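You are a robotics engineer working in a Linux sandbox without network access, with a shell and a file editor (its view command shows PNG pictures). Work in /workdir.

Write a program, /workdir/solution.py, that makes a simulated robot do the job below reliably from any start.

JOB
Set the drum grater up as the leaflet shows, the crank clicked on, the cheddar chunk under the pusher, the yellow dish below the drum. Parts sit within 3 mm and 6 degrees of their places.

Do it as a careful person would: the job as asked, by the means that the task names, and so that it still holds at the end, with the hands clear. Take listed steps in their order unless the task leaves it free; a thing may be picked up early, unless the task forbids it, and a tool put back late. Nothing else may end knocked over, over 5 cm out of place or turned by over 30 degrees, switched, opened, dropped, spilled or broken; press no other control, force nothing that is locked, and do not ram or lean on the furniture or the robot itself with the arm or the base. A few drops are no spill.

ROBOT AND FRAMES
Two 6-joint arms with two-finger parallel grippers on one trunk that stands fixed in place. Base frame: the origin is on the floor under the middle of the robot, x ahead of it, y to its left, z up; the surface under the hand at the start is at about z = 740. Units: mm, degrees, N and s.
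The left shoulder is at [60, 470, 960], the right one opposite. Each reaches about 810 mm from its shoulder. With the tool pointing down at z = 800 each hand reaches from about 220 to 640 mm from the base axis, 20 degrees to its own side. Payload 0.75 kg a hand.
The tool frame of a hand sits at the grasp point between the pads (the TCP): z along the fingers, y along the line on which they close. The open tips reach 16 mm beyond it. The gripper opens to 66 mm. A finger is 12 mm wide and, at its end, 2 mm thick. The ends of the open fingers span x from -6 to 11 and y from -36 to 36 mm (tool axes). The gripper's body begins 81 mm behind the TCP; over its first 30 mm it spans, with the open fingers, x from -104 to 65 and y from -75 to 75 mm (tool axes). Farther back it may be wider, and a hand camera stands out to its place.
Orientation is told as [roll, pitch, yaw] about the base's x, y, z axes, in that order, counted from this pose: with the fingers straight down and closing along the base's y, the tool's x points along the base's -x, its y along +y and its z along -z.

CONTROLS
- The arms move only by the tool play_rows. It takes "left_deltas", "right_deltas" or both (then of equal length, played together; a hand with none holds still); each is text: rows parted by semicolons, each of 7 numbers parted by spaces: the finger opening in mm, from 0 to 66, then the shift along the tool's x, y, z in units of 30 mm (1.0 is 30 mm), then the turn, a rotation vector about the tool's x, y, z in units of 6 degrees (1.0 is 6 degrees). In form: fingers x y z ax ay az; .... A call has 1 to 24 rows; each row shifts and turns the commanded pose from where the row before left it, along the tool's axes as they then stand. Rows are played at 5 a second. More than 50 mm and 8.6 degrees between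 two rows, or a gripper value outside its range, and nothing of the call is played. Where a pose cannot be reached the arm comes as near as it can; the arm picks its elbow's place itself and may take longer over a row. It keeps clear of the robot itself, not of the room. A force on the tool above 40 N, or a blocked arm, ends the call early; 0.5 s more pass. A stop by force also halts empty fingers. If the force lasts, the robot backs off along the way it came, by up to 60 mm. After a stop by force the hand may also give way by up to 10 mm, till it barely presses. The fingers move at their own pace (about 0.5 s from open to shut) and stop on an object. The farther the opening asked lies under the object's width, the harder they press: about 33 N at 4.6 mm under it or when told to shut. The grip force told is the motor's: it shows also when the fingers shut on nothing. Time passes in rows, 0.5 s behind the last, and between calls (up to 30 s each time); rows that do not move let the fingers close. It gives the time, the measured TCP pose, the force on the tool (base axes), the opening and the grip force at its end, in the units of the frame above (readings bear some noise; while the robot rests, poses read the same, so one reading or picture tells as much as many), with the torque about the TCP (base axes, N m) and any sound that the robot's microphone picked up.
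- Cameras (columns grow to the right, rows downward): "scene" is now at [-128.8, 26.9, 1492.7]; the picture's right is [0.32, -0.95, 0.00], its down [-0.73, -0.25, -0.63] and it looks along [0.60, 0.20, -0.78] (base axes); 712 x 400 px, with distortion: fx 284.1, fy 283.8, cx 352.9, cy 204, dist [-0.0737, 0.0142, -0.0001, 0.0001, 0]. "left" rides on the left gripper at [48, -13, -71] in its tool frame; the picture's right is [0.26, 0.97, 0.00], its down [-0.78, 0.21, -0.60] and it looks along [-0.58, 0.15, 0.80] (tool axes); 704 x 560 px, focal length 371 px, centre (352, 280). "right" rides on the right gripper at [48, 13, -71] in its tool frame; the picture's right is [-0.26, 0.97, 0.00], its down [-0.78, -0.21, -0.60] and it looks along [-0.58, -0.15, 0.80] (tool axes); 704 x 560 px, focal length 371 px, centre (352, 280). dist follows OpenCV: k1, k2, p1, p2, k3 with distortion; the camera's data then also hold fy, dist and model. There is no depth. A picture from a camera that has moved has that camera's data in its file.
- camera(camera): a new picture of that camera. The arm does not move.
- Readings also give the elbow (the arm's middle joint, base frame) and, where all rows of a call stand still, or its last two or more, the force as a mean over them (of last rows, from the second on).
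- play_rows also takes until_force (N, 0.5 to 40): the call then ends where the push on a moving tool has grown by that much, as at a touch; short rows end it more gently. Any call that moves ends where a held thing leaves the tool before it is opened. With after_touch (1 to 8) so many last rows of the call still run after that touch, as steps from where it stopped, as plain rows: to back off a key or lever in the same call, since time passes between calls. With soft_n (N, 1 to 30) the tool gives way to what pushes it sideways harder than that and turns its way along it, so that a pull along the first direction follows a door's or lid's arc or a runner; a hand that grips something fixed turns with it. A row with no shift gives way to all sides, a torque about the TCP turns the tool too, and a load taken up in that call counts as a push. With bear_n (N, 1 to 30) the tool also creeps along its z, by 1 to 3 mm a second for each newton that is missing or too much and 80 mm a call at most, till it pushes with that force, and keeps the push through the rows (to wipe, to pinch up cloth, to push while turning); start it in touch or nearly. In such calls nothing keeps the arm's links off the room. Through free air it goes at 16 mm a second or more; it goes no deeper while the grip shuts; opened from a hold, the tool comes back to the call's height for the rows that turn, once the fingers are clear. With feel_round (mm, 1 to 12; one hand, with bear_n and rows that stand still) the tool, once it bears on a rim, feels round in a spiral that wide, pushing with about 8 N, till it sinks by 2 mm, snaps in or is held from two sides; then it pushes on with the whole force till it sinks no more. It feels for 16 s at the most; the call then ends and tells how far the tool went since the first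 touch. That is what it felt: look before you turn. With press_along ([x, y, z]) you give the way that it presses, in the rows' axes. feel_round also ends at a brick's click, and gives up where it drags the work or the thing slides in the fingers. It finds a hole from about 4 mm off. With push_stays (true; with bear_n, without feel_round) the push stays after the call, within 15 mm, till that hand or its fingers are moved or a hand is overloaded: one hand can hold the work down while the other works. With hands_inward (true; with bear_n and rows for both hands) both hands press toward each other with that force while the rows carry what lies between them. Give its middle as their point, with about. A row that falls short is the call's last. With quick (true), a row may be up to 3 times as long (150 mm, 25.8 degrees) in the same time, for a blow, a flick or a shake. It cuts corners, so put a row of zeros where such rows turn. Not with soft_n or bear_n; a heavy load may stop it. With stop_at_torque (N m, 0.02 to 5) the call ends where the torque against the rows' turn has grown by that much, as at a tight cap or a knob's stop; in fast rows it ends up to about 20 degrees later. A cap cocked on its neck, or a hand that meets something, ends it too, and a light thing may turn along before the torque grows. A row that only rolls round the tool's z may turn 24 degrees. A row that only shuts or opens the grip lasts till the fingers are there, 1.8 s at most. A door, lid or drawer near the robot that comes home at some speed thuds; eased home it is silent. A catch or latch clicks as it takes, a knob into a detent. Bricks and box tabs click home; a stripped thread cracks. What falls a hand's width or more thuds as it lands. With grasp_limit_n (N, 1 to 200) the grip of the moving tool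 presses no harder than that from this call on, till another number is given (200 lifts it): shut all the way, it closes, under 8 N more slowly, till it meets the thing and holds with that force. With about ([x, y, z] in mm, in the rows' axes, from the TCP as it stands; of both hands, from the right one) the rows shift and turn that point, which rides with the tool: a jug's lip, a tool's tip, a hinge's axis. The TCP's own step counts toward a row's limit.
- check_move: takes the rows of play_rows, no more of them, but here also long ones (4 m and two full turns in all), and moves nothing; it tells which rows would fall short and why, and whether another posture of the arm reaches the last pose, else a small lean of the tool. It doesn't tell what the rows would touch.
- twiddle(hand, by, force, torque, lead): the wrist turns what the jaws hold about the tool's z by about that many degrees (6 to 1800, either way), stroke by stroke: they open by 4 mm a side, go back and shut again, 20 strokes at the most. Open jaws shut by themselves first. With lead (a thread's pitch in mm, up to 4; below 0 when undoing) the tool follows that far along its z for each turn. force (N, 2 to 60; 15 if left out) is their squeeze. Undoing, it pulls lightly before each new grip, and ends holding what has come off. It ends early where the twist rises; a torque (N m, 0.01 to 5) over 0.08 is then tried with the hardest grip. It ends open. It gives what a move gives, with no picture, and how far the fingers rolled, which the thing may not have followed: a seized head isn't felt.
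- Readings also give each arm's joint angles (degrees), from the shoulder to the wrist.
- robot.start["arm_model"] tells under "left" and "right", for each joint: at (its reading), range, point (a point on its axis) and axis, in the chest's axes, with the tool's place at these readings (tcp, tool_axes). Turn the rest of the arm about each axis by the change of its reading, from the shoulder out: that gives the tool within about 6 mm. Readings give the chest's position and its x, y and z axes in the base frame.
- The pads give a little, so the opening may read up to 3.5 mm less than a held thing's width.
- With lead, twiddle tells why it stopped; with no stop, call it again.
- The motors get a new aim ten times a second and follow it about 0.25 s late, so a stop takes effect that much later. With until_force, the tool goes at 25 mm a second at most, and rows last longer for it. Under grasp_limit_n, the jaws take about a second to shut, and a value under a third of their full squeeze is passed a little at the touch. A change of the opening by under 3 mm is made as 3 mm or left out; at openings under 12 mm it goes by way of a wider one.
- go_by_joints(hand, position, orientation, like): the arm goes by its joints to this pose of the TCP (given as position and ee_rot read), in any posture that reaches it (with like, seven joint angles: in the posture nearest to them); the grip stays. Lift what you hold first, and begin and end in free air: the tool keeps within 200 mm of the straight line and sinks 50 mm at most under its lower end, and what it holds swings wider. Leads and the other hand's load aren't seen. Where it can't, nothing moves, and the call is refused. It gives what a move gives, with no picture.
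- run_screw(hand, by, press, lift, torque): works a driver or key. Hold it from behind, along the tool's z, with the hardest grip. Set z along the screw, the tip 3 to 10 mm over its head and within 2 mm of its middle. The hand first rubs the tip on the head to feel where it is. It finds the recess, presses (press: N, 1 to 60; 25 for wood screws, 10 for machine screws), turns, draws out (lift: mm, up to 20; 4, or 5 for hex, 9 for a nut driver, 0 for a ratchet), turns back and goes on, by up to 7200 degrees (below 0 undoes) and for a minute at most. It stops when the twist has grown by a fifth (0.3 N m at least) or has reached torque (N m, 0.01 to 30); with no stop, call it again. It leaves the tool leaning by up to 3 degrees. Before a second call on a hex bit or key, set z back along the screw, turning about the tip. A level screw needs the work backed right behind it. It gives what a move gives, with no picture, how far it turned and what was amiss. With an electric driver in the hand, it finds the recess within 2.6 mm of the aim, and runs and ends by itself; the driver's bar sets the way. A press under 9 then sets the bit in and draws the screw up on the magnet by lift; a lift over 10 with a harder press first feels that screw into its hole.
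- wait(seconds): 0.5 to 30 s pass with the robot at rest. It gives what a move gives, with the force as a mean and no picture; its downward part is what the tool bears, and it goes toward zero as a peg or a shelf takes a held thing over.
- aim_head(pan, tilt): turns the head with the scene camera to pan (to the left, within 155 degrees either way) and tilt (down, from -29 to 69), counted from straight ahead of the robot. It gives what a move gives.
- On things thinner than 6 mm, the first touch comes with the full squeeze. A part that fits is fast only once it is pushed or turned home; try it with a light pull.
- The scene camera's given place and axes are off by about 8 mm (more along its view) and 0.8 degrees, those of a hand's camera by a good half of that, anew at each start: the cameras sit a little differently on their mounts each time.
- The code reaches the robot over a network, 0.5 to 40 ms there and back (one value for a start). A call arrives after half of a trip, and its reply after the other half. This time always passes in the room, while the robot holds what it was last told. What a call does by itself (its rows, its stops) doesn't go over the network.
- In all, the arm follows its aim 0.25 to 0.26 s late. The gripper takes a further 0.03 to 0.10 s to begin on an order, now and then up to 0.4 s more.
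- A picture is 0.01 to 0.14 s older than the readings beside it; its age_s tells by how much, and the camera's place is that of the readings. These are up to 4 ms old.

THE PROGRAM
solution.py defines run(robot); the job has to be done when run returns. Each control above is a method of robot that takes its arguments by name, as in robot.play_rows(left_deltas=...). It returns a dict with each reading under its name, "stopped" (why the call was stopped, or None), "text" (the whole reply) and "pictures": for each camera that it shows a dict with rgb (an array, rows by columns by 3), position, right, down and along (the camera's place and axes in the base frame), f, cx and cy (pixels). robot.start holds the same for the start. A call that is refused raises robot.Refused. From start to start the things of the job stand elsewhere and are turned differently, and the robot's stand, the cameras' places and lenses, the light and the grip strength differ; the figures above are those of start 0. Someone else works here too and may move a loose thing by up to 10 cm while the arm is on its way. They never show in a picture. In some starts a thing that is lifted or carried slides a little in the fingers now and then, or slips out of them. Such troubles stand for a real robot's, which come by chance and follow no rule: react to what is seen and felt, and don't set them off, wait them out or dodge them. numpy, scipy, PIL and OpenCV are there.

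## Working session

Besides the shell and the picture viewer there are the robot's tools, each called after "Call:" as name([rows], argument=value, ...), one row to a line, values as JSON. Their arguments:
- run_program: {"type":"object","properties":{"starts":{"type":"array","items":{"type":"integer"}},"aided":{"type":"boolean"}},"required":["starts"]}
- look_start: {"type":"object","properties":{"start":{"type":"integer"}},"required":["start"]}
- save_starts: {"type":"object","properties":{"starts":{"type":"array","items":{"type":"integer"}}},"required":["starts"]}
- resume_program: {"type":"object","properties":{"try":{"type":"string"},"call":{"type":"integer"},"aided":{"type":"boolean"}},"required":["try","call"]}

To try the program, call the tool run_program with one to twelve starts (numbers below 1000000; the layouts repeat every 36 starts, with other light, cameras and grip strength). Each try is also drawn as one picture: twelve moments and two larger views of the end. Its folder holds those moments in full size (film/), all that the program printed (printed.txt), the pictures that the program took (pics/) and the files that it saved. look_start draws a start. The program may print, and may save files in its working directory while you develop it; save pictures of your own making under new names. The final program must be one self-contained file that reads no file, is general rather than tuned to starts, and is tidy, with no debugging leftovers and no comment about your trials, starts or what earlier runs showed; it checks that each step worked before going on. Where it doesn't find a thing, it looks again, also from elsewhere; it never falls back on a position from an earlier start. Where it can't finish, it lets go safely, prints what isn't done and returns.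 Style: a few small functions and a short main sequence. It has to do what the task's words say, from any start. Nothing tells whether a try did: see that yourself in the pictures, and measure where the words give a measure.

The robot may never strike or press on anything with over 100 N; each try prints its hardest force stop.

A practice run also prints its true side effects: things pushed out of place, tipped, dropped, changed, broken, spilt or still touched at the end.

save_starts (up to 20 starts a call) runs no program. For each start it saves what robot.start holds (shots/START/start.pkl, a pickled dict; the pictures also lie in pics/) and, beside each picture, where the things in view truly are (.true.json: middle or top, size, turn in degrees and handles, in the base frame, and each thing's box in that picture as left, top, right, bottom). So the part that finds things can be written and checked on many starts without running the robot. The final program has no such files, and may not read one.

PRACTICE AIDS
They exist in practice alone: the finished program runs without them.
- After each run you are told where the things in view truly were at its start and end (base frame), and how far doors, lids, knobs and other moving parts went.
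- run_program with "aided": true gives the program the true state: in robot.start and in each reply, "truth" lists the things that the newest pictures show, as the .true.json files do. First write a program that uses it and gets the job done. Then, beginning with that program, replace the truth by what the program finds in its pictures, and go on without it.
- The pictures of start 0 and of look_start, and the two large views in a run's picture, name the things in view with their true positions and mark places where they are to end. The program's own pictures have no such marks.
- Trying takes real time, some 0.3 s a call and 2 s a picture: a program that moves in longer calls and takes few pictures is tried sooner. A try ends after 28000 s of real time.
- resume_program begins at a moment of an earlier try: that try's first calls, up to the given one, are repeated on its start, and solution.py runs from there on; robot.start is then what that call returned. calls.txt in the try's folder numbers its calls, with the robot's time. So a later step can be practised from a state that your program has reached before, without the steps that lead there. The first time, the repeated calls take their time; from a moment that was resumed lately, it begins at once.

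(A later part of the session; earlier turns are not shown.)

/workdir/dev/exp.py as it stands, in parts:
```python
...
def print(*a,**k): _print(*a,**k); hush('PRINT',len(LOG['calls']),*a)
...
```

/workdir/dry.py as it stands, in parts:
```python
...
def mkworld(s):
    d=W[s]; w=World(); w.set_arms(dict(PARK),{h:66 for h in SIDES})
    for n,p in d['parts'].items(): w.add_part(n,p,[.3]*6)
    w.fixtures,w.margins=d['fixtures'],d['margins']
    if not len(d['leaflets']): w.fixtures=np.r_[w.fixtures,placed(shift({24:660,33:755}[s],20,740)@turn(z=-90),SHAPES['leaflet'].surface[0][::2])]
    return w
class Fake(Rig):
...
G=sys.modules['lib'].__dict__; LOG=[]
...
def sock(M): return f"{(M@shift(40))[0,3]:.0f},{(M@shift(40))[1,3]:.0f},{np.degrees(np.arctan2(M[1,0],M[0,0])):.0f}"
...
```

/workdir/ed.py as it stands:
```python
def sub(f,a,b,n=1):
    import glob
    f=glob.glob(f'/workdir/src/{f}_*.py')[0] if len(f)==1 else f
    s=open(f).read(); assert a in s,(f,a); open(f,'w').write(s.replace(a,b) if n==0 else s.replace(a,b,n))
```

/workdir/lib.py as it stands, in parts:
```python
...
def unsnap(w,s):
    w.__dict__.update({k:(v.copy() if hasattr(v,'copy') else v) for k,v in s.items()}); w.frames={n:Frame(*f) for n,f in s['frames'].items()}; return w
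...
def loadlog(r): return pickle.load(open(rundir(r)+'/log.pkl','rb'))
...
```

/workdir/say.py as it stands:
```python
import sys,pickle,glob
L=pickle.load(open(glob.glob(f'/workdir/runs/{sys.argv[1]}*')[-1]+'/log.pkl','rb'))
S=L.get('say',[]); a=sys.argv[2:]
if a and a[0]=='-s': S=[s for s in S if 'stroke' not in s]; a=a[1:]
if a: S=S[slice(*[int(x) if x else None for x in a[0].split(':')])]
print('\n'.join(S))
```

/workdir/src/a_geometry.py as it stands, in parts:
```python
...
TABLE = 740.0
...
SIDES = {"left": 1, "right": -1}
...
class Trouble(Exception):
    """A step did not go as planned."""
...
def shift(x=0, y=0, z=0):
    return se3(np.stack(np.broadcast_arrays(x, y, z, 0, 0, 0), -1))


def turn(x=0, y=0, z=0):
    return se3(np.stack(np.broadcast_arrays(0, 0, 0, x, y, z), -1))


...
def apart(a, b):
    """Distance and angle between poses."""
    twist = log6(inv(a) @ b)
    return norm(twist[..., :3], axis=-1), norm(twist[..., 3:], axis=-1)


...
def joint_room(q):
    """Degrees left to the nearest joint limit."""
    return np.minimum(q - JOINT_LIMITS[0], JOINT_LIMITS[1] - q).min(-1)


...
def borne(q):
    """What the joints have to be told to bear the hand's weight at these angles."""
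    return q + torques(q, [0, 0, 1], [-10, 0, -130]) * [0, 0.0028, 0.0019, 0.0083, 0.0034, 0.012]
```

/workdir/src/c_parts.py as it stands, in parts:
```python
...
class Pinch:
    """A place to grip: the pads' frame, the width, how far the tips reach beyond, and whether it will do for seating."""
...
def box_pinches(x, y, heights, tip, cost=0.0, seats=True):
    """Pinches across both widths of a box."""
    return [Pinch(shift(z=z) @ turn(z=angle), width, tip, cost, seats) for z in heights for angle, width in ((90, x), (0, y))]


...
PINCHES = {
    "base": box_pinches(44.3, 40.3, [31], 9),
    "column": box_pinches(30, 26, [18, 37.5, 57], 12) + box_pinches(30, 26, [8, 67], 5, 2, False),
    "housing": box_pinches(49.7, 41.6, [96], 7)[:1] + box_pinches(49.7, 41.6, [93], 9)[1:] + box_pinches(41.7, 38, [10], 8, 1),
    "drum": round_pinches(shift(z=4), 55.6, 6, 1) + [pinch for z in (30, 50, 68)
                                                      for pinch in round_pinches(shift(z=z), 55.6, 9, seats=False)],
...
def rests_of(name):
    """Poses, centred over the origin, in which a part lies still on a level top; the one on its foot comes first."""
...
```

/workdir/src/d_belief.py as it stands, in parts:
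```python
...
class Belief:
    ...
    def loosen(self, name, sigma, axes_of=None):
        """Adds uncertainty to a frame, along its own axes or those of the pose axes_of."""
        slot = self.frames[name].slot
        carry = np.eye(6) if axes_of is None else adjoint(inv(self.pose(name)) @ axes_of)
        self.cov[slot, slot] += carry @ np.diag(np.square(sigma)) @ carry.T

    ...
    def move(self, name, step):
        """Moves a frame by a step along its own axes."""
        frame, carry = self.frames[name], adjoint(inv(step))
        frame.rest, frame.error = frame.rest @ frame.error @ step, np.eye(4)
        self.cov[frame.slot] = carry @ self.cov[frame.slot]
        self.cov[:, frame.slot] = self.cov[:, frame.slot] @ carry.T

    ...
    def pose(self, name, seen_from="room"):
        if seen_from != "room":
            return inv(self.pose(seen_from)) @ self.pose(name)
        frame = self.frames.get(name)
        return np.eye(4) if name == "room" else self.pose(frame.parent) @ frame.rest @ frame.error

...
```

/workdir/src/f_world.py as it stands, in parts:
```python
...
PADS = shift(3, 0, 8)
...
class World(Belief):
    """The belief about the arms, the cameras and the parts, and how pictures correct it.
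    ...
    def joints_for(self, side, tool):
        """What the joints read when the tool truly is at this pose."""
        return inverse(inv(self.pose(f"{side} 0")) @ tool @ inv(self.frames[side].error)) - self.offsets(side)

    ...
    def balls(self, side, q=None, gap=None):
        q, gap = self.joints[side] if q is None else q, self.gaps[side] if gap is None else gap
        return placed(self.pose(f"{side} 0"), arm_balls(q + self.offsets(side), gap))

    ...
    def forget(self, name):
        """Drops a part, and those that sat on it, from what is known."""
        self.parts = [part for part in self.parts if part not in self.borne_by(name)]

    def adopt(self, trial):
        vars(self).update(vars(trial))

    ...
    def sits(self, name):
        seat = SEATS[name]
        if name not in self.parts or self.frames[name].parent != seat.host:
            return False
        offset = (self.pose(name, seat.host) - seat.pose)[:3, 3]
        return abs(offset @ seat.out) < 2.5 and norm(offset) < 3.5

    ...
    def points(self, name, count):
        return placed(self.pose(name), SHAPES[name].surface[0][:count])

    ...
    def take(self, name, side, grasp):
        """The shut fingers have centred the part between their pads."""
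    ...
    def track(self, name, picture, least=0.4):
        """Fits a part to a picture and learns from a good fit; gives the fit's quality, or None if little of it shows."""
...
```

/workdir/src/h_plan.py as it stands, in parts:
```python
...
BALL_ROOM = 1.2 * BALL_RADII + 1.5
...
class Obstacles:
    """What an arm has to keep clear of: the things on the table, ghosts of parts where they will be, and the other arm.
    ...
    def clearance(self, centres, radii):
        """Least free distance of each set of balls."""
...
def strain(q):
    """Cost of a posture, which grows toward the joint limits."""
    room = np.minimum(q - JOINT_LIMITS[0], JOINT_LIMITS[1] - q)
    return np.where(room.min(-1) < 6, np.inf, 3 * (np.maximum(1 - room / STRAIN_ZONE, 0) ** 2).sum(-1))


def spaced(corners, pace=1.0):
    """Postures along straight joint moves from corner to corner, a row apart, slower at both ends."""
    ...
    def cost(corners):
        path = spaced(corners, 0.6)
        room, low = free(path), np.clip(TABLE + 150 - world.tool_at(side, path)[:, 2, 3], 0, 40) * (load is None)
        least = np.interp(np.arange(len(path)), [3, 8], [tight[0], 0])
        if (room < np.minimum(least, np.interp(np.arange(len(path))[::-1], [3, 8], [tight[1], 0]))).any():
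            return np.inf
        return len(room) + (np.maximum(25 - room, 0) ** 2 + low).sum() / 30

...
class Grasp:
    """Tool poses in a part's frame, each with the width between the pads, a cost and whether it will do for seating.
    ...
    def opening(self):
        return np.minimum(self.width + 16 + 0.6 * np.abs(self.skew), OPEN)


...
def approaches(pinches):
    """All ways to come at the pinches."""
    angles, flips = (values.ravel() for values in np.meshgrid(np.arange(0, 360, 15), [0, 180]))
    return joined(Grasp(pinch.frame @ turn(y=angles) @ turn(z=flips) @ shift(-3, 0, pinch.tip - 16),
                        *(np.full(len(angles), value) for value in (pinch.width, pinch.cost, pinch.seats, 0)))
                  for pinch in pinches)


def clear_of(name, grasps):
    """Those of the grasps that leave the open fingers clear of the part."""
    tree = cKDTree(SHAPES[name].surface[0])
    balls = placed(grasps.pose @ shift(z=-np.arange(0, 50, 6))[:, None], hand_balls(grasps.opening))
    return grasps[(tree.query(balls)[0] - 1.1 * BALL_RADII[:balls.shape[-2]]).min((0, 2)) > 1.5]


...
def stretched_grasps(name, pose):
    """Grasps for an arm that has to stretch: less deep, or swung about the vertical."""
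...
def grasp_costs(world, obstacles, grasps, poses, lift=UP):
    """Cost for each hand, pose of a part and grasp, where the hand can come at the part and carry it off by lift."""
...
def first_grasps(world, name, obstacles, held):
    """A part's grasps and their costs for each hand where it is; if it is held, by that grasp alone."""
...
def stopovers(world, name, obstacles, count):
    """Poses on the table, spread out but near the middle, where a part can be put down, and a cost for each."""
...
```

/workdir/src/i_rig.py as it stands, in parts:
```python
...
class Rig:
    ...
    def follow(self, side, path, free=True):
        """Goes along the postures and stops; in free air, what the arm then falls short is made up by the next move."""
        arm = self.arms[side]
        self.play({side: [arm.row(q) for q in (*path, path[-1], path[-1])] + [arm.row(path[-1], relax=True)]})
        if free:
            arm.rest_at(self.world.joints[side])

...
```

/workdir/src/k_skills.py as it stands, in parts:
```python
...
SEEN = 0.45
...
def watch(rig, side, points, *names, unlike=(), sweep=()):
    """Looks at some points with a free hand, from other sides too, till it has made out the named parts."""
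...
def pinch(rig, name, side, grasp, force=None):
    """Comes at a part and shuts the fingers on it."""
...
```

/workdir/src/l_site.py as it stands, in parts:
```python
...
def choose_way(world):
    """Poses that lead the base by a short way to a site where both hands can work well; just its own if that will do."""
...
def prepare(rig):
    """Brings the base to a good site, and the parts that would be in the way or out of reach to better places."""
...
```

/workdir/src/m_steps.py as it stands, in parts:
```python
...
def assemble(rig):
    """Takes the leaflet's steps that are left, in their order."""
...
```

View /workdir/v/a.png

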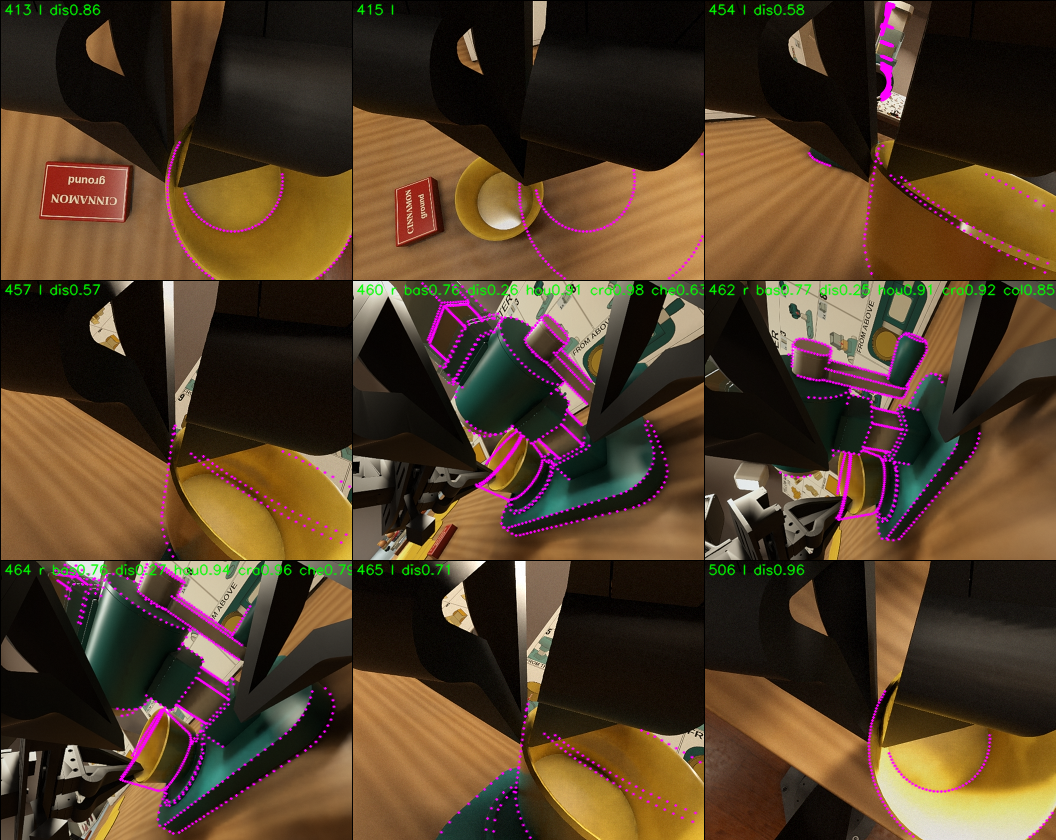

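```bash
cd /workdir && python3 say.py 028_start74 -s | cut -c1-200 | head -32; cat > t.py <<'E'
from lib import *
L=loadlog('028_start74')
for n,name,kw,r in L['calls'][:150]:
    if 'grasp_limit_n' in kw: print(n,r['left_finger_gap'],r['right_finger_gap'],r['left_position'],r['right_position'],r['left_ee_rot'],r['right_ee_rot'])
E
python3 t.py
```

```text
parts {'base': ('roo', 534, 136, 740), 'housing': ('roo', 546, 322, 740), 'dish': ('roo', 322, 352, 740), 'drum': ('roo', 383, 140, 740), 'crank': ('roo', 513, -44, 753), 'cheddar': ('roo', 576, -20, 
[24 t=71] == survey
plan column left 0 tilt 15 15 w 26 sk 0 at -1.9 -0.0 61.6 to [308.  30. 740.]
 [33] hold column True 24.8 q0.89 0.1 -0.0 0.1 -0.5 0.2 0.2
 [36] hold column True 24.8 q0.73 0.5 -0.0 -0.1 -0.5 0.1 0.2
[41 t=118] == down
plan crank right 157 tilt 33 32 w 18.9 sk 0 at 2.4 15.2 9.4 to [ 598. -176.  752.]
 [52] hold crank True 18.0 q0.92 -0.8 -0.1 1.6 0.1 -0.7 -0.1
 [55] hold crank True 18.0 q0.94 -0.9 -0.1 1.9 -0.0 -0.2 0.1
[60 t=151] == down
plan cheddar right 18 tilt 30 29 w 30 sk 0 at -0.9 0.0 40.6 to [368.  -6. 740.]
 [71] hold cheddar True 29.6 q0.81 -1.8 0.1 -1.6 0.4 -1.2 0.1
 [73] hold cheddar True 29.6 q0.91 -2.5 0.2 -1.2 0.4 -2.4 0.0
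[78 t=180] == down
guide base left 7 tilt 29 sk 0
PRINT 88 Looking again: the fingers missed the base.
parts {'base': ('roo', 531, 136, 740), 'housing': ('roo', 545, 322, 740), 'dish': ('roo', 321, 351, 740), 'drum': ('roo', 382, 139, 740), 'crank': ('roo', 600, -174, 752), 'cheddar': ('roo', 369, -6, 
[113 t=269] == survey
guide base left 7 tilt 29 sk 0
PRINT 120 Looking again: the fingers missed the base.
parts {'base': ('roo', 531, 136, 740), 'housing': ('roo', 545, 322, 740), 'dish': ('roo', 321, 351, 740), 'drum': ('roo', 382, 139, 740), 'crank': ('roo', 600, -174, 752), 'cheddar': ('roo', 369, -6, 
[145 t=356] == survey
guide base left 7 tilt 29 sk 0
PRINT 153 Looking again: the fingers missed the base.
parts {'base': ('roo', 531, 136, 740), 'housing': ('roo', 544, 321, 740), 'dish': ('roo', 321, 351, 740), 'drum': ('roo', 382, 139, 740), 'crank': ('roo', 600, -174, 752), 'cheddar': ('roo', 369, -6, 
[178 t=444] == survey
guide base left 7 tilt 29 sk 0
PRINT 185 Looking again: the fingers missed the base.
parts {'base': ('roo', 531, 136, 740), 'housing': ('roo', 545, 321, 740), 'dish': ('roo', 321, 351, 740), 'drum': ('roo', 382, 139, 740), 'crank': ('roo', 600, -174, 752), 'cheddar': ('roo', 369, -6, 
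[210 t=531] == survey
guide base left 7 tilt 29 sk 0
PRINT 219 Looking again: the fingers missed the base.
31 24.8 66.0 [397.8, 37.2, 801.5] [400.0, -380.3, 1064.8] [2.0, -16.6, -9.2] [-0.2, -5.0, 14.9]
50 41.8 18.0 [398.2, 377.2, 1067.0] [499.3, -39.5, 765.8] [0.4, -5.4, -15.0] [-2.3, -32.1, 93.1]
69 41.8 29.6 [398.6, 377.5, 1067.1] [567.7, -10.5, 778.6] [0.4, -5.3, -15.0] [-5.1, -30.4, 44.8]
88 32.6 45.6 [522.5, 139.3, 768.4] [401.1, -378.3, 1066.9] [-4.6, -25.7, -81.7] [-0.2, -5.4, 15.1]
120 0.0 65.6 [522.5, 139.0, 771.7] [397.7, -379.5, 1064.6] [-4.5, -26.0, -80.9] [0.2, -4.9, 15.4]
```

```bash
cd /workdir && python3 show.py 028_start74 81,83,85,116,118 - 400 3;  python3 show.py 028_start74 l | awk '$1>=78 && $1<=120' | head -20; sed -n 80,92p runs/028_start74/calls.txt | cut -c1-150
```

```text
78 right che0.75 bas0.71 dis0.42 dru0.58 col0.81
81 left bas0.80 cra0.90
83 left bas0.90 cra0.88
93 scene lea0.87 lea0.74 lea0.73 lea0.56 lea0.62 bas0.68 hou0.58 dis0.72 dru0.63 che0.76 pus0.75 col0.78 cra0.82 chu0.67 lea0.86 lea0.73 lea0.78 lea0.34 lea0.60
95 left bas0.62 hou0.97 dis0.98 dru0.73 che0.68 pus0.93 col0.88 cra0.85 chu0.65
97 left bas1.00 che0.77 pus0.91 col0.63 cra0.89 chu0.62
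101 left bas0.83 hou0.90 dis0.89 pus0.89 cra0.88
105 right bas0.67 hou0.51 dis0.60 dru0.62 che0.56 pus0.83 col0.60 cra0.43 chu0.58
107 right bas0.60 hou0.66 dru0.55 che0.79 col0.54 chu0.60
111 right bas0.63 hou0.49 dis0.49 dru0.63 che0.97 pus0.71 cra0.57 chu0.57
115 left bas0.81 cra0.87
117 left bas0.86 cra0.84
80 189.3 s play_rows
81 189.4 s camera
82 191.3 s play_rows
83 191.3 s camera
84 192.9 s play_rows
85 194.3 s play_rows
86 195.6 s play_rows
87 197.0 s play_rows
88 198.1 s play_rows
89 199.3 s play_rows
90 201.6 s play_rows
91 205.7 s play_rows
92 206.7 s aim_head
```

View /workdir/v/a.png

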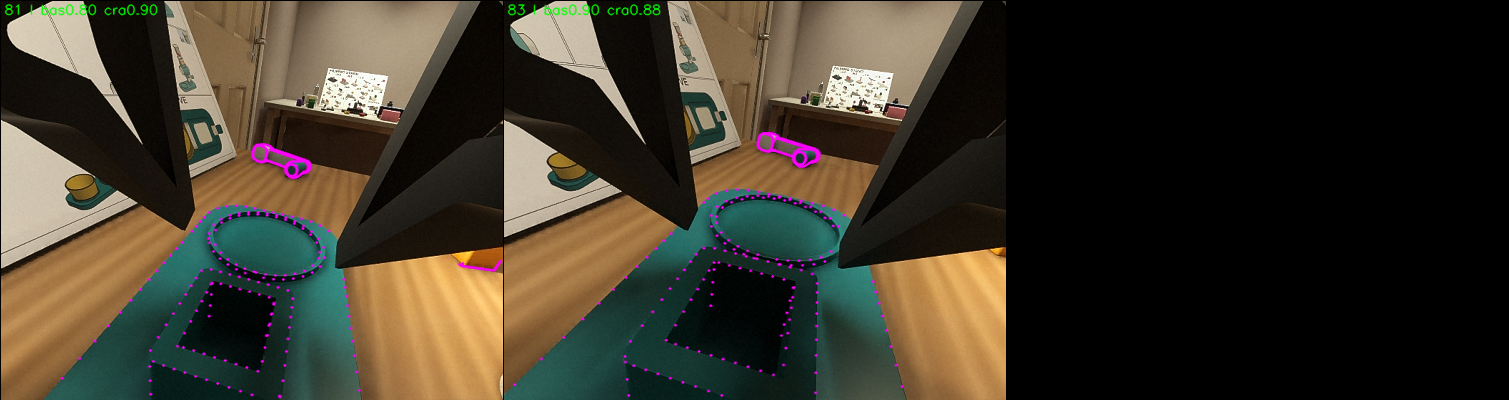

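```bash
cd /workdir && cat > t.py <<'E'
from ed import sub
sub('c','''    "base": box_pinches(44.3, 40.3, [31], 9),''','''    "base": [Pinch(shift(40, 0, 31) @ turn(z=90), 44.3, 9), Pinch(shift(40, 0, 31), 40.3, 9)],''')
sub('k','''    before, picture = world.pose(side, name) @ PADS, rig.picture(side)
    if world.gaps[side] > rig.grasps[side].width - 7:
        for slide in (1, 4, 8):
            trial = deepcopy(world)
            trial.loosen(name, [slide, 0.2, slide, 0.5, 2.5 * slide, 0.5], world.pose(side) @ PADS)
            quality = trial.track(name, picture)
            if quality is None or quality > 0.56 - 0.015 * slide:
                world.adopt(trial)
                return max(apart(world.pose(side, name) @ PADS, before)) < 5
        if world.gaps[side] > 5:
            raise Trouble(f"cannot see how the {name} sits in the fingers")
    world.forget(name)
    raise Trouble(f"the {name} slipped out")
''','''    if world.gaps[side] < rig.grasps[side].width / 3:
        world.forget(name)
        raise Trouble(f"the {name} slipped out")
    before, picture = world.pose(side, name) @ PADS, rig.picture(side)
    best, least = None, SEEN
    for slide in (1, 4, 8, 8):
        trial = deepcopy(world)
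        trial.loosen(name, [slide, 0.2, slide, 0.5, 2.5 * slide, 0.5], world.pose(side) @ PADS)
        quality = trial.track(name, picture) or 0
        if quality > least:
            best, least = trial, quality + 0.08
        if least > 0.9:
            break
    if best is None:
        raise Trouble(f"cannot see how the {name} sits in the fingers")
    world.adopt(best)
    return max(apart(world.pose(side, name) @ PADS, before)) < 5
''')
sub('k','''    if max(fits) < SEEN + 0.1:
        watch(rig, side, world.points(name, 100), host, name)
    if not world.sits(name):
        raise Trouble(f"the {name} does not sit right")
''','''    if max(fits) < SEEN + 0.1 or not world.sits(name):
        world.loosen(name, [0, 0, 2, 0, 0, 0])
        watch(rig, side, world.points(name, 100), host, name, unlike=[world.pose(name)[:3, 2]] * 3)
    if not world.sits(name):
        raise Trouble(f"the {name} does not sit right")
''')
E
python3 t.py; cat dry.py
```

```text
# offline dry run: python3 dry.py layouts...
from lib import *
import traceback
W=pickle.load(open('/workdir/W.pkl','rb'))
def mkworld(s):
    d=W[s]; w=World(); w.set_arms(dict(PARK),{h:66 for h in SIDES})
    for n,p in d['parts'].items(): w.add_part(n,p,[.3]*6)
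    w.fixtures,w.margins=d['fixtures'],d['margins']
    if not len(d['leaflets']): w.fixtures=np.r_[w.fixtures,placed(shift({24:660,33:755}[s],20,740)@turn(z=-90),SHAPES['leaflet'].surface[0][::2])]
    return w
class Fake(Rig):
    def __init__(s,w): s.world=w; s.grasps={}; s.clicked=False; s.arms={h:Arm(w.joints[h]) for h in SIDES}; s.newest=None; s.calls=0; s.rows=0
    def play(s,rows,**o):
        s.calls+=1; s.rows+=len(next(iter(rows.values())))
        s.world.set_arms({h:s.arms[h].goal for h in rows},{h:(s.arms[h].opening or s.grasps[h].width) for h in rows}); s.clicked|=len(rows)==2
    def picture(s,c,shot=None): s.calls+=1
World.track=lambda *a,**k: .9
World.best_turn=lambda *a: 99
G=sys.modules['lib'].__dict__; LOG=[]
def wrap(n,f):
    g=G[n]
    def h(*a,**k):
        try: r=g(*a,**k)
        except Trouble as e: LOG.append(f'!{n}' if n in('fetch','drag','turn_crank','hold_drum') else ''); raise
        LOG.append(f(r,*a,**k)); return r
    G[n]=h
def sock(M): return f"{(M@shift(40))[0,3]:.0f},{(M@shift(40))[1,3]:.0f},{np.degrees(np.arctan2(M[1,0],M[0,0])):.0f}"
wrap('pick',lambda r,rig,n,h,g: n[:3]+h[0].upper()); wrap('set_aside',lambda *a:'>'); wrap('drag',lambda r,rig,w:f"DRAG({sock(rig.world.pose('base'))})"); wrap('turn_crank',lambda *a:'TURN'); wrap('fetch',lambda *a:''); wrap('hold_drum',lambda *a:'')
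if __name__=='__main__':
  for s in map(int,sys.argv[1:]):
    LOG.clear(); rig=Fake(mkworld(s)); t=time.time(); s0=sock(rig.world.pose('base'))
    try: prepare(rig); LOG.append('|'); assemble(rig); res='ok'
    except Trouble as e: res=f'FAIL {e} @'+'/'.join(f.name for f in traceback.extract_tb(e.__traceback__)[1:] if f.name!='h')
    print(s,s0,res,' '.join(filter(None,LOG)).replace(' >','>'),f'calls {rig.calls} {time.time()-t:.0f}s',flush=True)
```

```bash
cd /workdir && cat > t.py <<'E'
from ed import sub
sub('k','''        quality = trial.track(name, picture) or 0
        if quality > least:
''','''        quality = trial.track(name, picture)
        if quality is None and slide == 1:
            return True
        if (quality or 0) > least:
''')
E
python3 t.py; export OMP_NUM_THREADS=1; (python3 dry.py 2 3 8 9 > d0.txt 2>&1 &  python3 dry.py 10 20 28 35 > d1.txt 2>&1; wait); sleep 20; cat d0.txt d1.txt
```

```text
Traceback (most recent call last):
  File "/workdir/dry.py", line 32, in <module>
    try: prepare(rig); LOG.append('|'); assemble(rig); res='ok'
                                        ~~~~~~~~^^^^^
  File "/workdir/src/m_steps.py", line 142, in assemble
    STEPS.get(name, fit)(rig, name)
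    ~~~~~~~~~~~~~~~~~~~~^^^^^^^^^^^
  File "/workdir/src/m_steps.py", line 19, in fit_housing
    read_turn(rig, name, ends, housing[:3, 1:3].T)
    ~~~~~~~~~^^^^^^^^^^^^^^^^^^^^^^^^^^^^^^^^^^^^^
  File "/workdir/src/k_skills.py", line 39, in read_turn
    for picture in world.replay(pictures):
                   ~~~~~~~~~~~~^^^^^^^^^^
  File "/workdir/src/f_world.py", line 41, in replay
    self.set_arms(picture.joints, picture.gaps)
                  ^^^^^^^^^^^^^^
AttributeError: 'NoneType' object has no attribute 'joints'
Traceback (most recent call last):
  File "/workdir/dry.py", line 32, in <module>
    try: prepare(rig); LOG.append('|'); assemble(rig); res='ok'
                                        ~~~~~~~~^^^^^
  File "/workdir/src/m_steps.py", line 142, in assemble
    STEPS.get(name, fit)(rig, name)
    ~~~~~~~~~~~~~~~~~~~~^^^^^^^^^^^
  File "/workdir/src/m_steps.py", line 19, in fit_housing
    read_turn(rig, name, ends, housing[:3, 1:3].T)
    ~~~~~~~~~^^^^^^^^^^^^^^^^^^^^^^^^^^^^^^^^^^^^^
  File "/workdir/src/k_skills.py", line 39, in read_turn
    for picture in world.replay(pictures):
                   ~~~~~~~~~~~~^^^^^^^^^^
  File "/workdir/src/f_world.py", line 41, in replay
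    self.set_arms(picture.joints, picture.gaps)
                  ^^^^^^^^^^^^^^
AttributeError: 'NoneType' object has no attribute 'joints'
```

```bash
cd /workdir && sed -i 's/    def picture(s,c,shot=None): s.calls+=1/    def picture(s,c,shot=None):\n        import types; s.calls+=1; s.newest=types.SimpleNamespace(joints=s.world.joints,gaps=s.world.gaps)/' dry.py; export OMP_NUM_THREADS=1; (python3 dry.py 2 3 8 9 > d0.txt 2>&1 &  python3 dry.py 10 20 28 35 > d1.txt 2>&1; wait); cat d0.txt d1.txt
```

```text
2 527,181,94 ok colL> craR> cheR> DRAG(475,50,90) | colL houL druL druR craR craL craL cheR chuL pusR disL calls 354 23s
3 516,48,-74 ok DRAG(475,50,-90) | colL houL houL druL druL druL craR craR craR cheL chuL pusR disL calls 333 17s
8 574,-31,-78 ok colR> DRAG(475,-40,-105) | colR houL houR druL druL craR craR cheL chuR pusR disL calls 318 14s
9 629,-6,0 FAIL cannot make room @prepare/make_room chuL> pusR> !drag colL> !drag calls 50 12s
10 529,55,14 ok DRAG(475,50,90) | colL houL druL druR druR craR craR craL cheR chuR pusR disR calls 320 17s
20 501,8,-2 ok pusR> DRAG(450,-40,-90) | colL houL druL druL craR craR cheL chuR pusR disL calls 302 13s
28 619,157,25 ok craR> cheR> chuL> pusR> DRAG(475,50,105) | colL houL !fetch chuL> !fetch pusR> !fetch pusL> !fetch pusL> !fetch pusL> !fetch pusL> !fetch pusL> !fetch pusL> !fetch pusL> !fetch pusL> !fetch pusL> druL druR craR craL craL craL cheR chuL pusL disR calls 587 112s
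35 417,73,164 ok | colR houL druL druR craR craR craL TURN cheR chuR pusR disL calls 304 16s
```

```bash
cd /workdir && cat > t.py <<'E'
from dry import *
for s in (9,28):
    w=mkworld(s)
    for label,ob in (('all',Obstacles(w,['base'])),('bare',Obstacles(w,w.parts))):
        g,c=first_grasps(w,'base',ob,None)
        P=w.pose('base')
        for h,cc in zip(SIDES,c):
            for i in np.argsort(cc)[:4]:
                if np.isfinite(cc[i]):
                    T=P@g.pose[i]; print(s,label,h,f'{cc[i]:.1f} skew',g.skew[i],'w',g.width[i],'tilt',np.degrees(np.arccos(-T[2,2])).round(),'head',np.degrees(np.arctan2(T[1,2],T[0,2])).round(),w.joints_for(h,T).round())
    g=approaches(PINCHES['base']); g=clear_of('base',g); print(np.unique(np.degrees(np.arccos(-g.pose[:,2,2].clip(-1,1))).round()))
    g=stretched_grasps('base',P); print(sorted(set(zip(np.degrees(np.arccos(-g.pose[:,2,2].clip(-1,1))).round().tolist(),g.skew.tolist()))))
    way=choose_way(w); print([sock(x) for x in way])
E
python3 t.py
```

```text
[ 0. 15. 30. 45. 60. 75.]
[(0.0, -28.0), (0.0, -14.0), (0.0, 0.0), (0.0, 14.0), (0.0, 28.0), (15.0, -28.0), (15.0, -14.0), (15.0, 0.0), (15.0, 14.0), (15.0, 28.0), (30.0, -28.0), (30.0, -14.0), (30.0, 0.0), (30.0, 14.0), (30.0, 28.0), (45.0, -28.0), (45.0, -14.0), (45.0, 0.0), (45.0, 14.0), (45.0, 28.0), (60.0, -28.0), (60.0, -14.0), (60.0, 0.0), (60.0, 14.0), (60.0, 28.0), (75.0, -28.0), (75.0, -14.0), (75.0, 0.0), (75.0, 14.0), (75.0, 28.0)]
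['629,-6,0', '614,-7,11', '597,-9,22', '580,-12,34', '560,-15,45', '540,-19,56', '519,-25,68', '497,-32,79', '475,-40,90']
28 all left 0.2 skew 0 w 44.3 tilt 45.0 head -65.0 [-20.  55.  68. -58.  36.  87.]
28 all left 0.2 skew 0 w 44.3 tilt 30.0 head -65.0 [-23.  58.  55. -27.  47.  57.]
28 all left 0.8 skew 0 w 40.3 tilt 45.0 head 25.0 [-42.  63.  52.  51.  56.  87.]
28 all left 0.9 skew 0 w 40.3 tilt 45.0 head 25.0 [-41.  63.  51.  51.  57. -92.]
28 bare left 0.1 skew 0 w 44.3 tilt 30.0 head -65.0 [ -23.   57.   57.  -28.   46. -122.]
28 bare left 0.2 skew 0 w 44.3 tilt 45.0 head -65.0 [-20.  55.  68. -58.  36.  87.]
28 bare left 0.2 skew 0 w 44.3 tilt 30.0 head -65.0 [-23.  58.  55. -27.  47.  57.]
28 bare left 0.2 skew 0 w 44.3 tilt 45.0 head -65.0 [-20.  55.  69. -59.  36. -91.]
[ 0. 15. 30. 45. 60. 75.]
[(0.0, -28.0), (0.0, -14.0), (0.0, 0.0), (0.0, 14.0), (0.0, 28.0), (15.0, -28.0), (15.0, -14.0), (15.0, 0.0), (15.0, 14.0), (15.0, 28.0), (30.0, -28.0), (30.0, -14.0), (30.0, 0.0), (30.0, 14.0), (30.0, 28.0), (45.0, -28.0), (45.0, -14.0), (45.0, 0.0), (45.0, 14.0), (45.0, 28.0), (60.0, -28.0), (60.0, -14.0), (60.0, 0.0), (60.0, 14.0), (60.0, 28.0), (75.0, -28.0), (75.0, -14.0), (75.0, 0.0), (75.0, 14.0), (75.0, 28.0)]
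['619,157,25', '604,147,35', '587,136,45', '569,125,55', '551,112,65', '532,98,75', '513,83,85', '494,67,95', '475,50,105']
```

```bash
cd /workdir && cat > t.py <<'E'
from dry import *
w=mkworld(9); P=w.pose('base'); ob=Obstacles(w,w.parts)
g=approaches(PINCHES['base']); tools=P@g.pose
rows=[]
for sk in (-42,-35,-28,-14,0,14,28,35,42):
  for short in (0,4):
    pads=shift(*(tools@PADS)[:,:3,3].T); T=pads@turn(z=sk)@inv(pads)@tools@shift(z=-short)
    for h in SIDES:
        q=w.joints_for(h,T); r=joint_room(q)
        for i in np.argsort(-r)[:60]:
            if T[i,2,2]<-.2 and r[i]>-3: rows.append((r[i],h,sk,short,np.degrees(np.arccos(-T[i,2,2])).round(),np.degrees(np.arctan2(T[i,1,2],T[i,0,2])).round(),q[i].round(),ob.clearance(w.balls(h,q[i:i+1],np.array([66]))[:,:-5],BALL_ROOM[:-5]).round(1)))
rows.sort(key=lambda r:-r[0])
for r in rows[:40]: print(*r)
print(w.pose('right 0')[:3,3],w.pose('left 0')[:3,3])
E
python3 t.py
```

```text
7.4308852179333655 right -35 4 60.0 55.0 [ 34.  67.  52.  82.  18. -92.] [18.6]
7.397815222123441 right -35 4 60.0 55.0 [34. 67. 53. 85. 18. 85.] [-10.1]
6.325406546763659 right -35 0 60.0 55.0 [ 34.  68.  50.  79.  18. -89.] [16.6]
6.316199914521377 right -35 0 60.0 55.0 [34. 68. 52. 82. 18. 87.] [-12.1]
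6.025539723630487 right -42 4 75.0 48.0 [  36.   68.   61.  153.   26. -158.] [-9.8]
5.672248958460855 left 35 4 60.0 -55.0 [-35.  68.  50. -79.  17. -91.] [-10.1]
5.670991944506284 right -42 4 45.0 48.0 [ 37.  68.  41.  17.  28. 157.] [23.6]
5.64013558657237 left 35 4 60.0 -55.0 [-35.  68.  49. -75.  18.  85.] [18.6]
5.606324144792225 right 28 4 75.0 28.0 [  43.   68.   60. -146.   27.  153.] [-9.8]
5.413990847874075 right -42 4 75.0 48.0 [ 36.  69.  61. 153.  27.  21.] [-50.2]
5.319824125910557 right 42 4 45.0 42.0 [38. 69. 39.  5. 28. -7.] [23.3]
5.21922254561612 right 35 4 45.0 35.0 [40. 69. 39. -8. 28. 11.] [23.3]
5.127509584951355 right -42 0 75.0 48.0 [  36.   69.   59.  152.   25. -157.] [-10.8]
5.121884448822158 right 28 4 45.0 28.0 [  42.   69.   39.  -21.   29. -152.] [23.6]
4.994579291407973 right 28 4 75.0 28.0 [  43.   69.   60. -146.   28.  -27.] [-50.2]
4.884364160440995 right -28 4 60.0 62.0 [ 32.  69.  47.  75.  27. -89.] [18.6]
4.883481712241888 right -28 4 60.0 62.0 [32. 69. 48. 77. 26. 89.] [-10.1]
4.701528533284687 right 28 0 75.0 28.0 [  43.   69.   58. -145.   26.  152.] [-10.8]
4.609969639972505 left 42 4 75.0 -48.0 [ -37.   69.   58. -153.   24.  158.] [-9.8]
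4.5976692212592525 right -42 4 45.0 48.0 [ 37.  69.  37.  16.  30. -22.] [23.3]
4.591034878835629 right -35 4 75.0 55.0 [  33.   69.   58.  133.   29. -143.] [-9.8]
4.520712697781079 right -42 0 75.0 48.0 [ 36.  69.  59. 153.  26.  22.] [-51.3]
4.495733028951804 left 35 0 60.0 -55.0 [-35.  70.  48. -76.  18. -94.] [-12.1]
4.431051877572614 left 35 0 60.0 -55.0 [-35.  70.  46. -72.  18.  82.] [16.6]
4.2664058614762155 right -42 0 45.0 48.0 [ 37.  70.  38.  16.  29. 158.] [20.8]
4.094357667294858 right 28 0 75.0 28.0 [  43.   70.   58. -146.   27.  -27.] [-51.3]
4.0284063492115525 left -28 0 60.0 -28.0 [-44.  69.  48.  74.  14. -81.] [16.6]
4.01259994191274 left 42 4 75.0 -48.0 [ -37.   70.   58. -154.   25.  -21.] [-50.2]
4.000303930565252 right 28 4 45.0 28.0 [ 42.  70.  36. -19.  31.  27.] [23.3]
3.977324465791483 right -35 4 75.0 55.0 [ 33.  70.  58. 134.  30.  36.] [-50.2]
3.9057144943092084 left -28 4 75.0 -28.0 [ -44.   70.   56.  141.   26. -149.] [-9.8]
3.880497065741892 left -28 4 60.0 -28.0 [-44.  68.  50.  77.  14. -85.] [18.6]
3.832351945890352 right 42 0 45.0 42.0 [38. 70. 36.  5. 29. -7.] [20.4]
3.812037926403633 left -28 0 60.0 -28.0 [-44.  69.  49.  78.  14.  94.] [-12.1]
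3.7503719832407683 right -35 4 45.0 55.0 [ 35.  70.  37.  26.  33. 143.] [23.6]
3.7413422560751464 left -28 4 60.0 -28.0 [-44.  68.  51.  82.  14.  90.] [-10.1]
3.7348857816145653 right -28 0 60.0 62.0 [32. 70. 46. 75. 26. 91.] [-12.1]
3.7245052950936497 right 35 0 45.0 35.0 [40. 70. 36. -8. 29. 10.] [20.4]
3.7046526064556247 right -28 0 60.0 62.0 [ 32.  70.  45.  73.  27. -87.] [16.6]
3.6817373964182565 right 28 0 45.0 28.0 [  42.   70.   37.  -20.   30. -153.] [20.8]
[  60. -470.  960.] [ 60. 470. 960.]
```

```bash
cd /workdir && cat > t.py <<'E'
from dry import *
w=mkworld(9); P=w.pose('base'); ob=Obstacles(w,w.parts)
for tip,z in ((4,36),(6,37),(5,38)):
  PINCHES['base']=[Pinch(shift(40,y,z),7,tip) for y in (-16.7,16.7)]+[Pinch(shift(40+x,0,z)@turn(z=90),7,tip) for x in (-18.7,18.7)]
  g=stretched_grasps('base',P); T=P@g.pose
  rows=[]
  for h in SIDES:
        q=w.joints_for(h,T); r=joint_room(q)
        for i in np.argsort(-r)[:60]:
            c=ob.clearance(w.balls(h,q[i:i+1],np.array([30]))[:,:-5],BALL_ROOM[:-5]).round(1)
            if c>0: rows.append((r[i].round(1),h,g.skew[i],g.cost[i],np.degrees(np.arccos(-T[i,2,2])).round(),np.degrees(np.arctan2(T[i,1,2],T[i,0,2])).round(),q[i].round(),c,(T[i]@shift(3,0,16))[:3,3].round()))
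  rows.sort(key=lambda r:-r[0]); print(tip,z,len(g.cost))
  for r in rows[:5]: print(*r)
E
python3 t.py
```

```text
4 36 218
-6.5 left 0.0 2.0 30.0 0.0 [-47.  78.  12.  23.  70. -51.] [32.2] [629. -23. 776.]
-6.5 left -28.0 6.0 15.0 -28.0 [-42.  77.  12.   4.  77. -14.] [30.1] [629. -23. 776.]
-6.5 left 0.0 0.0 15.0 0.0 [-44.  77.  12.  10.  81. -44.] [26.4] [630. -23. 772.]
-6.5 left -14.0 4.0 0.0 -14.0 [-41.  76.  12.  -0.  92. -27.] [28.] [629. -23. 776.]
-6.5 left 14.0 2.0 15.0 14.0 [-44.  77.  12.  13.  84. -59.] [26.1] [630. -22. 772.]
6 37 219
-6.5 left 0.0 2.0 30.0 0.0 [-47.  78.  12.  23.  70. -51.] [31.5] [630. -23. 775.]
-6.5 left -14.0 4.0 30.0 -14.0 [-45.  78.  12.  17.  65. -35.] [31.6] [630. -23. 775.]
-6.5 left 0.0 0.0 15.0 0.0 [-44.  77.  12.  10.  81. -44.] [25.6] [631. -23. 771.]
-6.5 left -14.0 2.0 0.0 -14.0 [-41.  77.  12.  -0.  92. -27.] [24.] [629. -23. 771.]
-6.5 left 14.0 2.0 15.0 14.0 [-44.  77.  12.  13.  84. -59.] [25.4] [630. -22. 771.]
5 38 256
0.4 right 28.0 6.0 45.0 28.0 [ 43.  74.  27. -18.  37.  26.] [33.1] [629.  12. 777.]
-6.5 left -14.0 4.0 30.0 -14.0 [-45.  78.  12.  17.  65. -35.] [33.3] [629. -23. 777.]
-6.5 left -28.0 6.0 30.0 -28.0 [-43.  78.  12.   8.  62. -17.] [33.4] [629. -24. 777.]
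-6.5 left 14.0 2.0 15.0 14.0 [-44.  77.  12.  13.  84. -59.] [27.] [630. -22. 773.]
-6.5 left 0.0 2.0 15.0 0.0 [-44.  76.  12.  10.  81. -44.] [30.6] [629. -23. 777.]
```

```bash
cd /workdir && cat > t.py <<'E'
from lib import *
s=pickle.load(open('shots/9/start.pkl','rb'))
print([ (j['at'],j['range']) for j in s['arm_model']['right']['joints']] if 'joints' in s['arm_model']['right'] else s['arm_model']['right'])
mx=[]
for d in sorted(glob.glob('runs/*/log.pkl')):
    try: L=pickle.load(open(d,'rb'))
    except Exception: continue
    for c in L.get('calls',[]):
        r=c[-1]
        for h in SIDES:
            if h+'_joint angles' in r: mx.append((r[h+'_joint angles'][1],d,c[0],h,'reach' in r['text']))
mx.sort(reverse=True)
for m in mx[:8]: print(m)
print(borne(np.array([34,68,50,79,18,-89.])))
E
python3 t.py
```

```text
{'at': [51.39, 14.29, 0.0, 83.9, 0.01, 83.0, 51.18], 'range': [[-175.0, 175.0], [-104.0, 70.0], [0.0, 0.0], [2.0, 178.0], [-175.0, 175.0], [-105.0, 126.0], [-175.0, 175.0]], 'point': [[60.0, -470.0, -48.1], [60.0, -470.0, 0.0], [60.0, -470.0, 0.0], [142.2, -367.0, 276.0], [265.8, -212.4, 247.5], [327.5, -135.0, 233.3], [326.2, -136.7, 128.5]], 'axis': [[0.0, 0.0, 1.0], [-0.7814, 0.6241, 0.0], [0.0, 0.0, 0.0], [-0.7814, 0.6241, 0.0], [0.6177, 0.7734, -0.1425], [-0.7813, 0.6241, 0.0002], [-0.0132, -0.0162, -0.9998]], 'slides': [False, False, False, False, False, False, False], 'tcp': [325.0, -138.3, 33.6], 'tool_axes': [[-0.9999, -0.0026, 0.0124], [-0.0028, 0.9999, -0.0161], [-0.0124, -0.0162, -0.9998]]}
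(67.6, 'runs/028_start73/log.pkl', 32, 'right', False)
(67.6, 'runs/028_start73/log.pkl', 31, 'right', False)
(67.3, 'runs/028_start73/log.pkl', 34, 'right', False)
(67.3, 'runs/028_start73/log.pkl', 33, 'right', False)
(65.9, 'runs/028_start73/log.pkl', 30, 'right', False)
(64.9, 'runs/023_start47/log.pkl', 49, 'right', False)
(64.9, 'runs/023_start47/log.pkl', 48, 'right', False)
(64.9, 'runs/023_start47/log.pkl', 46, 'right', False)
[ 34.    66.24  49.38  79.17  18.   -89.  ]
```

```bash
cd /workdir && cat > t.py <<'E'
from ed import sub
sub('c','''    "base": [Pinch(shift(40, 0, 31) @ turn(z=90), 44.3, 9), Pinch(shift(40, 0, 31), 40.3, 9)],''',
'''    "base": [Pinch(shift(40, 0, 31) @ turn(z=90), 44.3, 9), Pinch(shift(40, 0, 31), 40.3, 9),
             *(Pinch(shift(40, 0, 35) @ turn(z=angle), 56.5, 8, 6) for angle in (-55, -48, -41, 41, 48, 55))],''')
E
python3 t.py; cat > t.py <<'E'
from dry import *
w=mkworld(9); P=w.pose('base'); ob=Obstacles(w,['base'])
g,c=first_grasps(w,'base',ob,None)
for h,cc in zip(SIDES,c):
    for i in np.argsort(cc)[:5]:
        if np.isfinite(cc[i]):
            T=P@g.pose[i]; print(h,f'{cc[i]:.1f} skew',g.skew[i],'w',g.width[i],'tilt',np.degrees(np.arccos(-T[2,2])).round(),'head',np.degrees(np.arctan2(T[1,2],T[0,2])).round(),w.joints_for(h,T).round())
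w=mkworld(28); print({n:w.pose(n)[:3,3].round() for n in w.parts})
g,c=first_grasps(w,'drum',Obstacles(w,['drum']),None); print(np.isfinite(c).sum(1),c.min(1))
E
python3 t.py; OMP_NUM_THREADS=1 python3 dry.py 9
```

```text
right 7.0 skew 0.0 w 56.5 tilt 45.0 head 41.0 [39. 68. 40.  3. 28. -5.]
right 8.0 skew -14.0 w 56.5 tilt 45.0 head 41.0 [39. 68. 40.  3. 28. -5.]
right 8.8 skew -28.0 w 56.5 tilt 60.0 head 20.0 [ 45.  67.  51. -78.  22.  90.]
{'base': array([583., 140., 740.]), 'housing': array([423., 312., 740.]), 'dish': array([376., 180., 740.]), 'drum': array([536., 340., 740.]), 'crank': array([570., -58., 751.]), 'cheddar': array([ 466., -108.,  740.]), 'pusher': array([395., -21., 740.]), 'column': array([442., 414., 740.]), 'chute': array([486., -19., 740.])}
[299   0] [ 0. inf]
9 629,-6,0 FAIL cannot make room @prepare/make_room chuL> pusR> !drag colL> !drag calls 50 20s
```

```bash
cd /workdir && cat > t.py <<'E'
from ed import sub
sub('c','''    "base": [Pinch(shift(40, 0, 31) @ turn(z=90), 44.3, 9), Pinch(shift(40, 0, 31), 40.3, 9),
             *(Pinch(shift(40, 0, 35) @ turn(z=angle), 56.5, 8, 6) for angle in (-55, -48, -41, 41, 48, 55))],''',
'''    "base": [Pinch(shift(40, 0, 34) @ turn(z=90), 44.3, 9), Pinch(shift(40, 0, 34), 40.3, 9),
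             *(Pinch(shift(-50) @ turn(z=angle) @ shift(0, 38.3, 22), 3.4, 2, 12) for angle in range(0, 360, 15))],''')
sub('l','''    pinch(rig, "base", move.side, move.grasp)
    world.take("base", move.side, move.grasp)
    rig.follow(move.side, spaced(world.joints_for(move.side, way[:stops[move.index] + 1] @ move.grasp.pose), 0.25))
''','''    grasp = replace(move.grasp, pose=shift(z=-3.5) @ move.grasp.pose)
    pinch(rig, "base", move.side, grasp)
    world.take("base", move.side, grasp)
    rig.follow(move.side, spaced(world.joints_for(move.side, way[:stops[move.index] + 1] @ grasp.pose), 0.25))
''')
sub('l','Pinches the base by its socket and leads it','Pinches the base, low down, by its socket or its ring and leads it')
E
python3 t.py; cat > t.py <<'E'
from dry import *
w=mkworld(9); P=w.pose('base'); ob=Obstacles(w,['base'])
g,c=first_grasps(w,'base',ob,None)
for h,cc in zip(SIDES,c):
    for i in np.argsort(cc)[:5]:
        if np.isfinite(cc[i]):
            T=P@g.pose[i]; print(h,f'{cc[i]:.1f} skew',g.skew[i],'w',g.width[i],'tilt',np.degrees(np.arccos(-T[2,2])).round(),'head',np.degrees(np.arctan2(T[1,2],T[0,2])).round(),w.joints_for(h,T).round())
E
python3 t.py; OMP_NUM_THREADS=1 python3 dry.py 9
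```

```text
left 6.3 skew 0.0 w 3.4 tilt 30.0 head -15.0 [-47.  59.  53.  22.  44. -45.]
left 6.3 skew 0.0 w 3.4 tilt 30.0 head -15.0 [-47.  59.  53.  22.  44. -45.]
left 6.4 skew 0.0 w 3.4 tilt 30.0 head -60.0 [-46.  59.  54. -11.  39.  21.]
left 6.4 skew 0.0 w 3.4 tilt 30.0 head -60.0 [-46.  59.  54. -11.  39.  21.]
left 6.7 skew 0.0 w 3.4 tilt 30.0 head -45.0 [-49.  61.  50.   3.  40.  -5.]
right 6.1 skew 0.0 w 3.4 tilt 30.0 head 75.0 [ 42.  57.  57.  24.  42. -47.]
right 6.1 skew 0.0 w 3.4 tilt 30.0 head 75.0 [ 42.  57.  57.  24.  42. -47.]
right 6.2 skew 0.0 w 3.4 tilt 30.0 head 15.0 [ 46.  57.  57. -23.  41.  45.]
right 6.2 skew 0.0 w 3.4 tilt 30.0 head 15.0 [ 46.  57.  57. -23.  41.  45.]
right 6.2 skew 0.0 w 3.4 tilt 30.0 head 75.0 [ 42.  56.  59.  25.  41. 131.]
9 629,-6,0 FAIL no way to take the crank and bring it there @assemble/empty_hands/empty_hand/set_aside/plan_aside/cheapest chuL> pusR> DRAG(475,-40,90) | colL houL houR druL druR craR !fetch calls 191 38s
```

```bash
cd /workdir && cat > t.py <<'E'
from dry import *
import dry
def dbg(n):
    g=G[n]
    def h(world,name,*a,**k):
        try: r=g(world,name,*a,**k); T=world.pose(name)@r.grasp.pose; print(n,name,r.side,r.index,'tilt',np.degrees(np.arccos(-T[2,2].clip(-1,1))).round(),'skew',r.grasp.skew,'w',r.grasp.width,r.pose[:3,3].round()); return r
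        except Stuck:
            print('STUCK',n,name); pickle.dump((snapw(world),name,a),open(f'stuck_{n}.pkl','wb')); raise
    G[n]=h
def snapw(w): return dict({k:v for k,v in w.__dict__.items() if k!='frames'},frames={n:(f.parent,f.slot,f.rest,f.error) for n,f in w.frames.items()})
import pickle as pk
def dump(o,f): 
    w,name,a=o; a=[vars(x) if isinstance(x,Grasp) else list(x) if not isinstance(x,(np.ndarray,type(None))) else x for x in a]; pk._dump((w,name,a),f)
pickle.dump=dump
dbg('plan_transfer'); dbg('plan_aside')
rig=Fake(mkworld(int(sys.argv[1])))
try: prepare(rig); assemble(rig)
except Trouble as e: print(e)
E
cp t.py drydbg.py; OMP_NUM_THREADS=1 python3 drydbg.py 9
```

```text
plan_aside chute left 304 tilt 45.0 skew 0 w 40.9 [464. 186. 740.]
plan_aside pusher right 572 tilt 15.0 skew 0 w 52.0 [ 590. -126.  740.]
plan_transfer column left 0 tilt 45.0 skew 0 w 30 [475. -40. 756.]
plan_transfer housing left 1 tilt 45.0 skew 0 w 41.6 [392.  96. 740.]
plan_transfer housing right 0 tilt 60.0 skew 0 w 41.6 [475. -40. 811.]
plan_transfer drum left 69 tilt 60.0 skew 0 w 55.6 [413.  51. 768.]
plan_transfer drum right 0 tilt 34.0 skew 0 w 55.6 [475. -94. 866.]
plan_transfer crank right 40 tilt 59.0 skew -14.0 w 18.9 [412.  97. 752.]
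STUCK plan_transfer crank
STUCK plan_aside crank
no way to take the crank and bring it there
```

```bash
cd /workdir && cat > t.py <<'E'
from lib import *
s,name,a=pickle.load(open('stuck_plan_aside.pkl','rb')); w=unsnap(World(),s); held=Grasp(**a[1]); side=w.frames[name].parent
print(vars(held)); print(w.pose(name).round(2)); print(rests_of(name).round(2)[:,2])
T=w.pose(side); print(T.round(2))
ob=Obstacles(w,[name]); grasps,pick=first_grasps(w,name,ob,held)
stops,costs=stopovers(w,name,ob,16)
c=grasp_costs(w,ob,grasps[:1],stops); print(np.isfinite(c).sum(),len(stops))
same=stops[:,2,:3]@w.pose(name)[2,:3]; print(np.unique(same.round(3)))
tools=stops[same>.9]@grasps.pose[0]
q=w.joints_for(side,tools); ok=np.isfinite(strain(q)); print(ok.sum())
B=w.balls(side,q[ok],grasps.opening[:1].repeat(ok.sum()))[:,:-5]
z=B[...,2]-TABLE+0.14*BALL_ROOM[:-5]-BALL_ROOM[:-5]; print(z.min(1)[:5],z.argmin(1)[:5])
B=w.balls(side,w.joints[side][None],grasps.opening[:1])[:,:-5]; z=B[...,2]-40-TABLE+0.14*BALL_ROOM[:-5]-BALL_ROOM[:-5]; print(z.min(),z.argmin())
E
python3 t.py
```

```text
{'pose': array([[ -0.5 ,   0.24,   0.83, -10.23],
       [ -0.86,   0.  ,  -0.51,  14.74],
       [ -0.12,  -0.97,   0.21,   7.35],
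       [  0.  ,   0.  ,   0.  ,   1.  ]]), 'width': np.float64(18.9), 'cost': np.float64(5.0), 'seats': np.False_, 'skew': np.float64(-14.0)}
[[   0.2    -0.05    0.98  645.85]
 [   0.98    0.05   -0.2  -165.42]
 [  -0.04    1.      0.06  792.02]
 [   0.      0.      0.      1.  ]]
[[ 0.    0.    1.    0.  ]
 [-0.05  1.    0.05 12.26]
 [-0.05 -1.    0.05 12.26]
 [ 0.35  0.   -0.94 21.95]]
[[  -0.09   -0.96    0.26  651.05]
 [  -0.53    0.27    0.8  -176.53]
 [  -0.84   -0.06   -0.54  807.56]
 [   0.      0.      0.      1.  ]]
9 617
[-0.99 -0.07  0.06  1.  ]
11
[10.41 10.41 10.41 10.41 10.41] [1 1 1 1 1]
10.150905132728678 1
```

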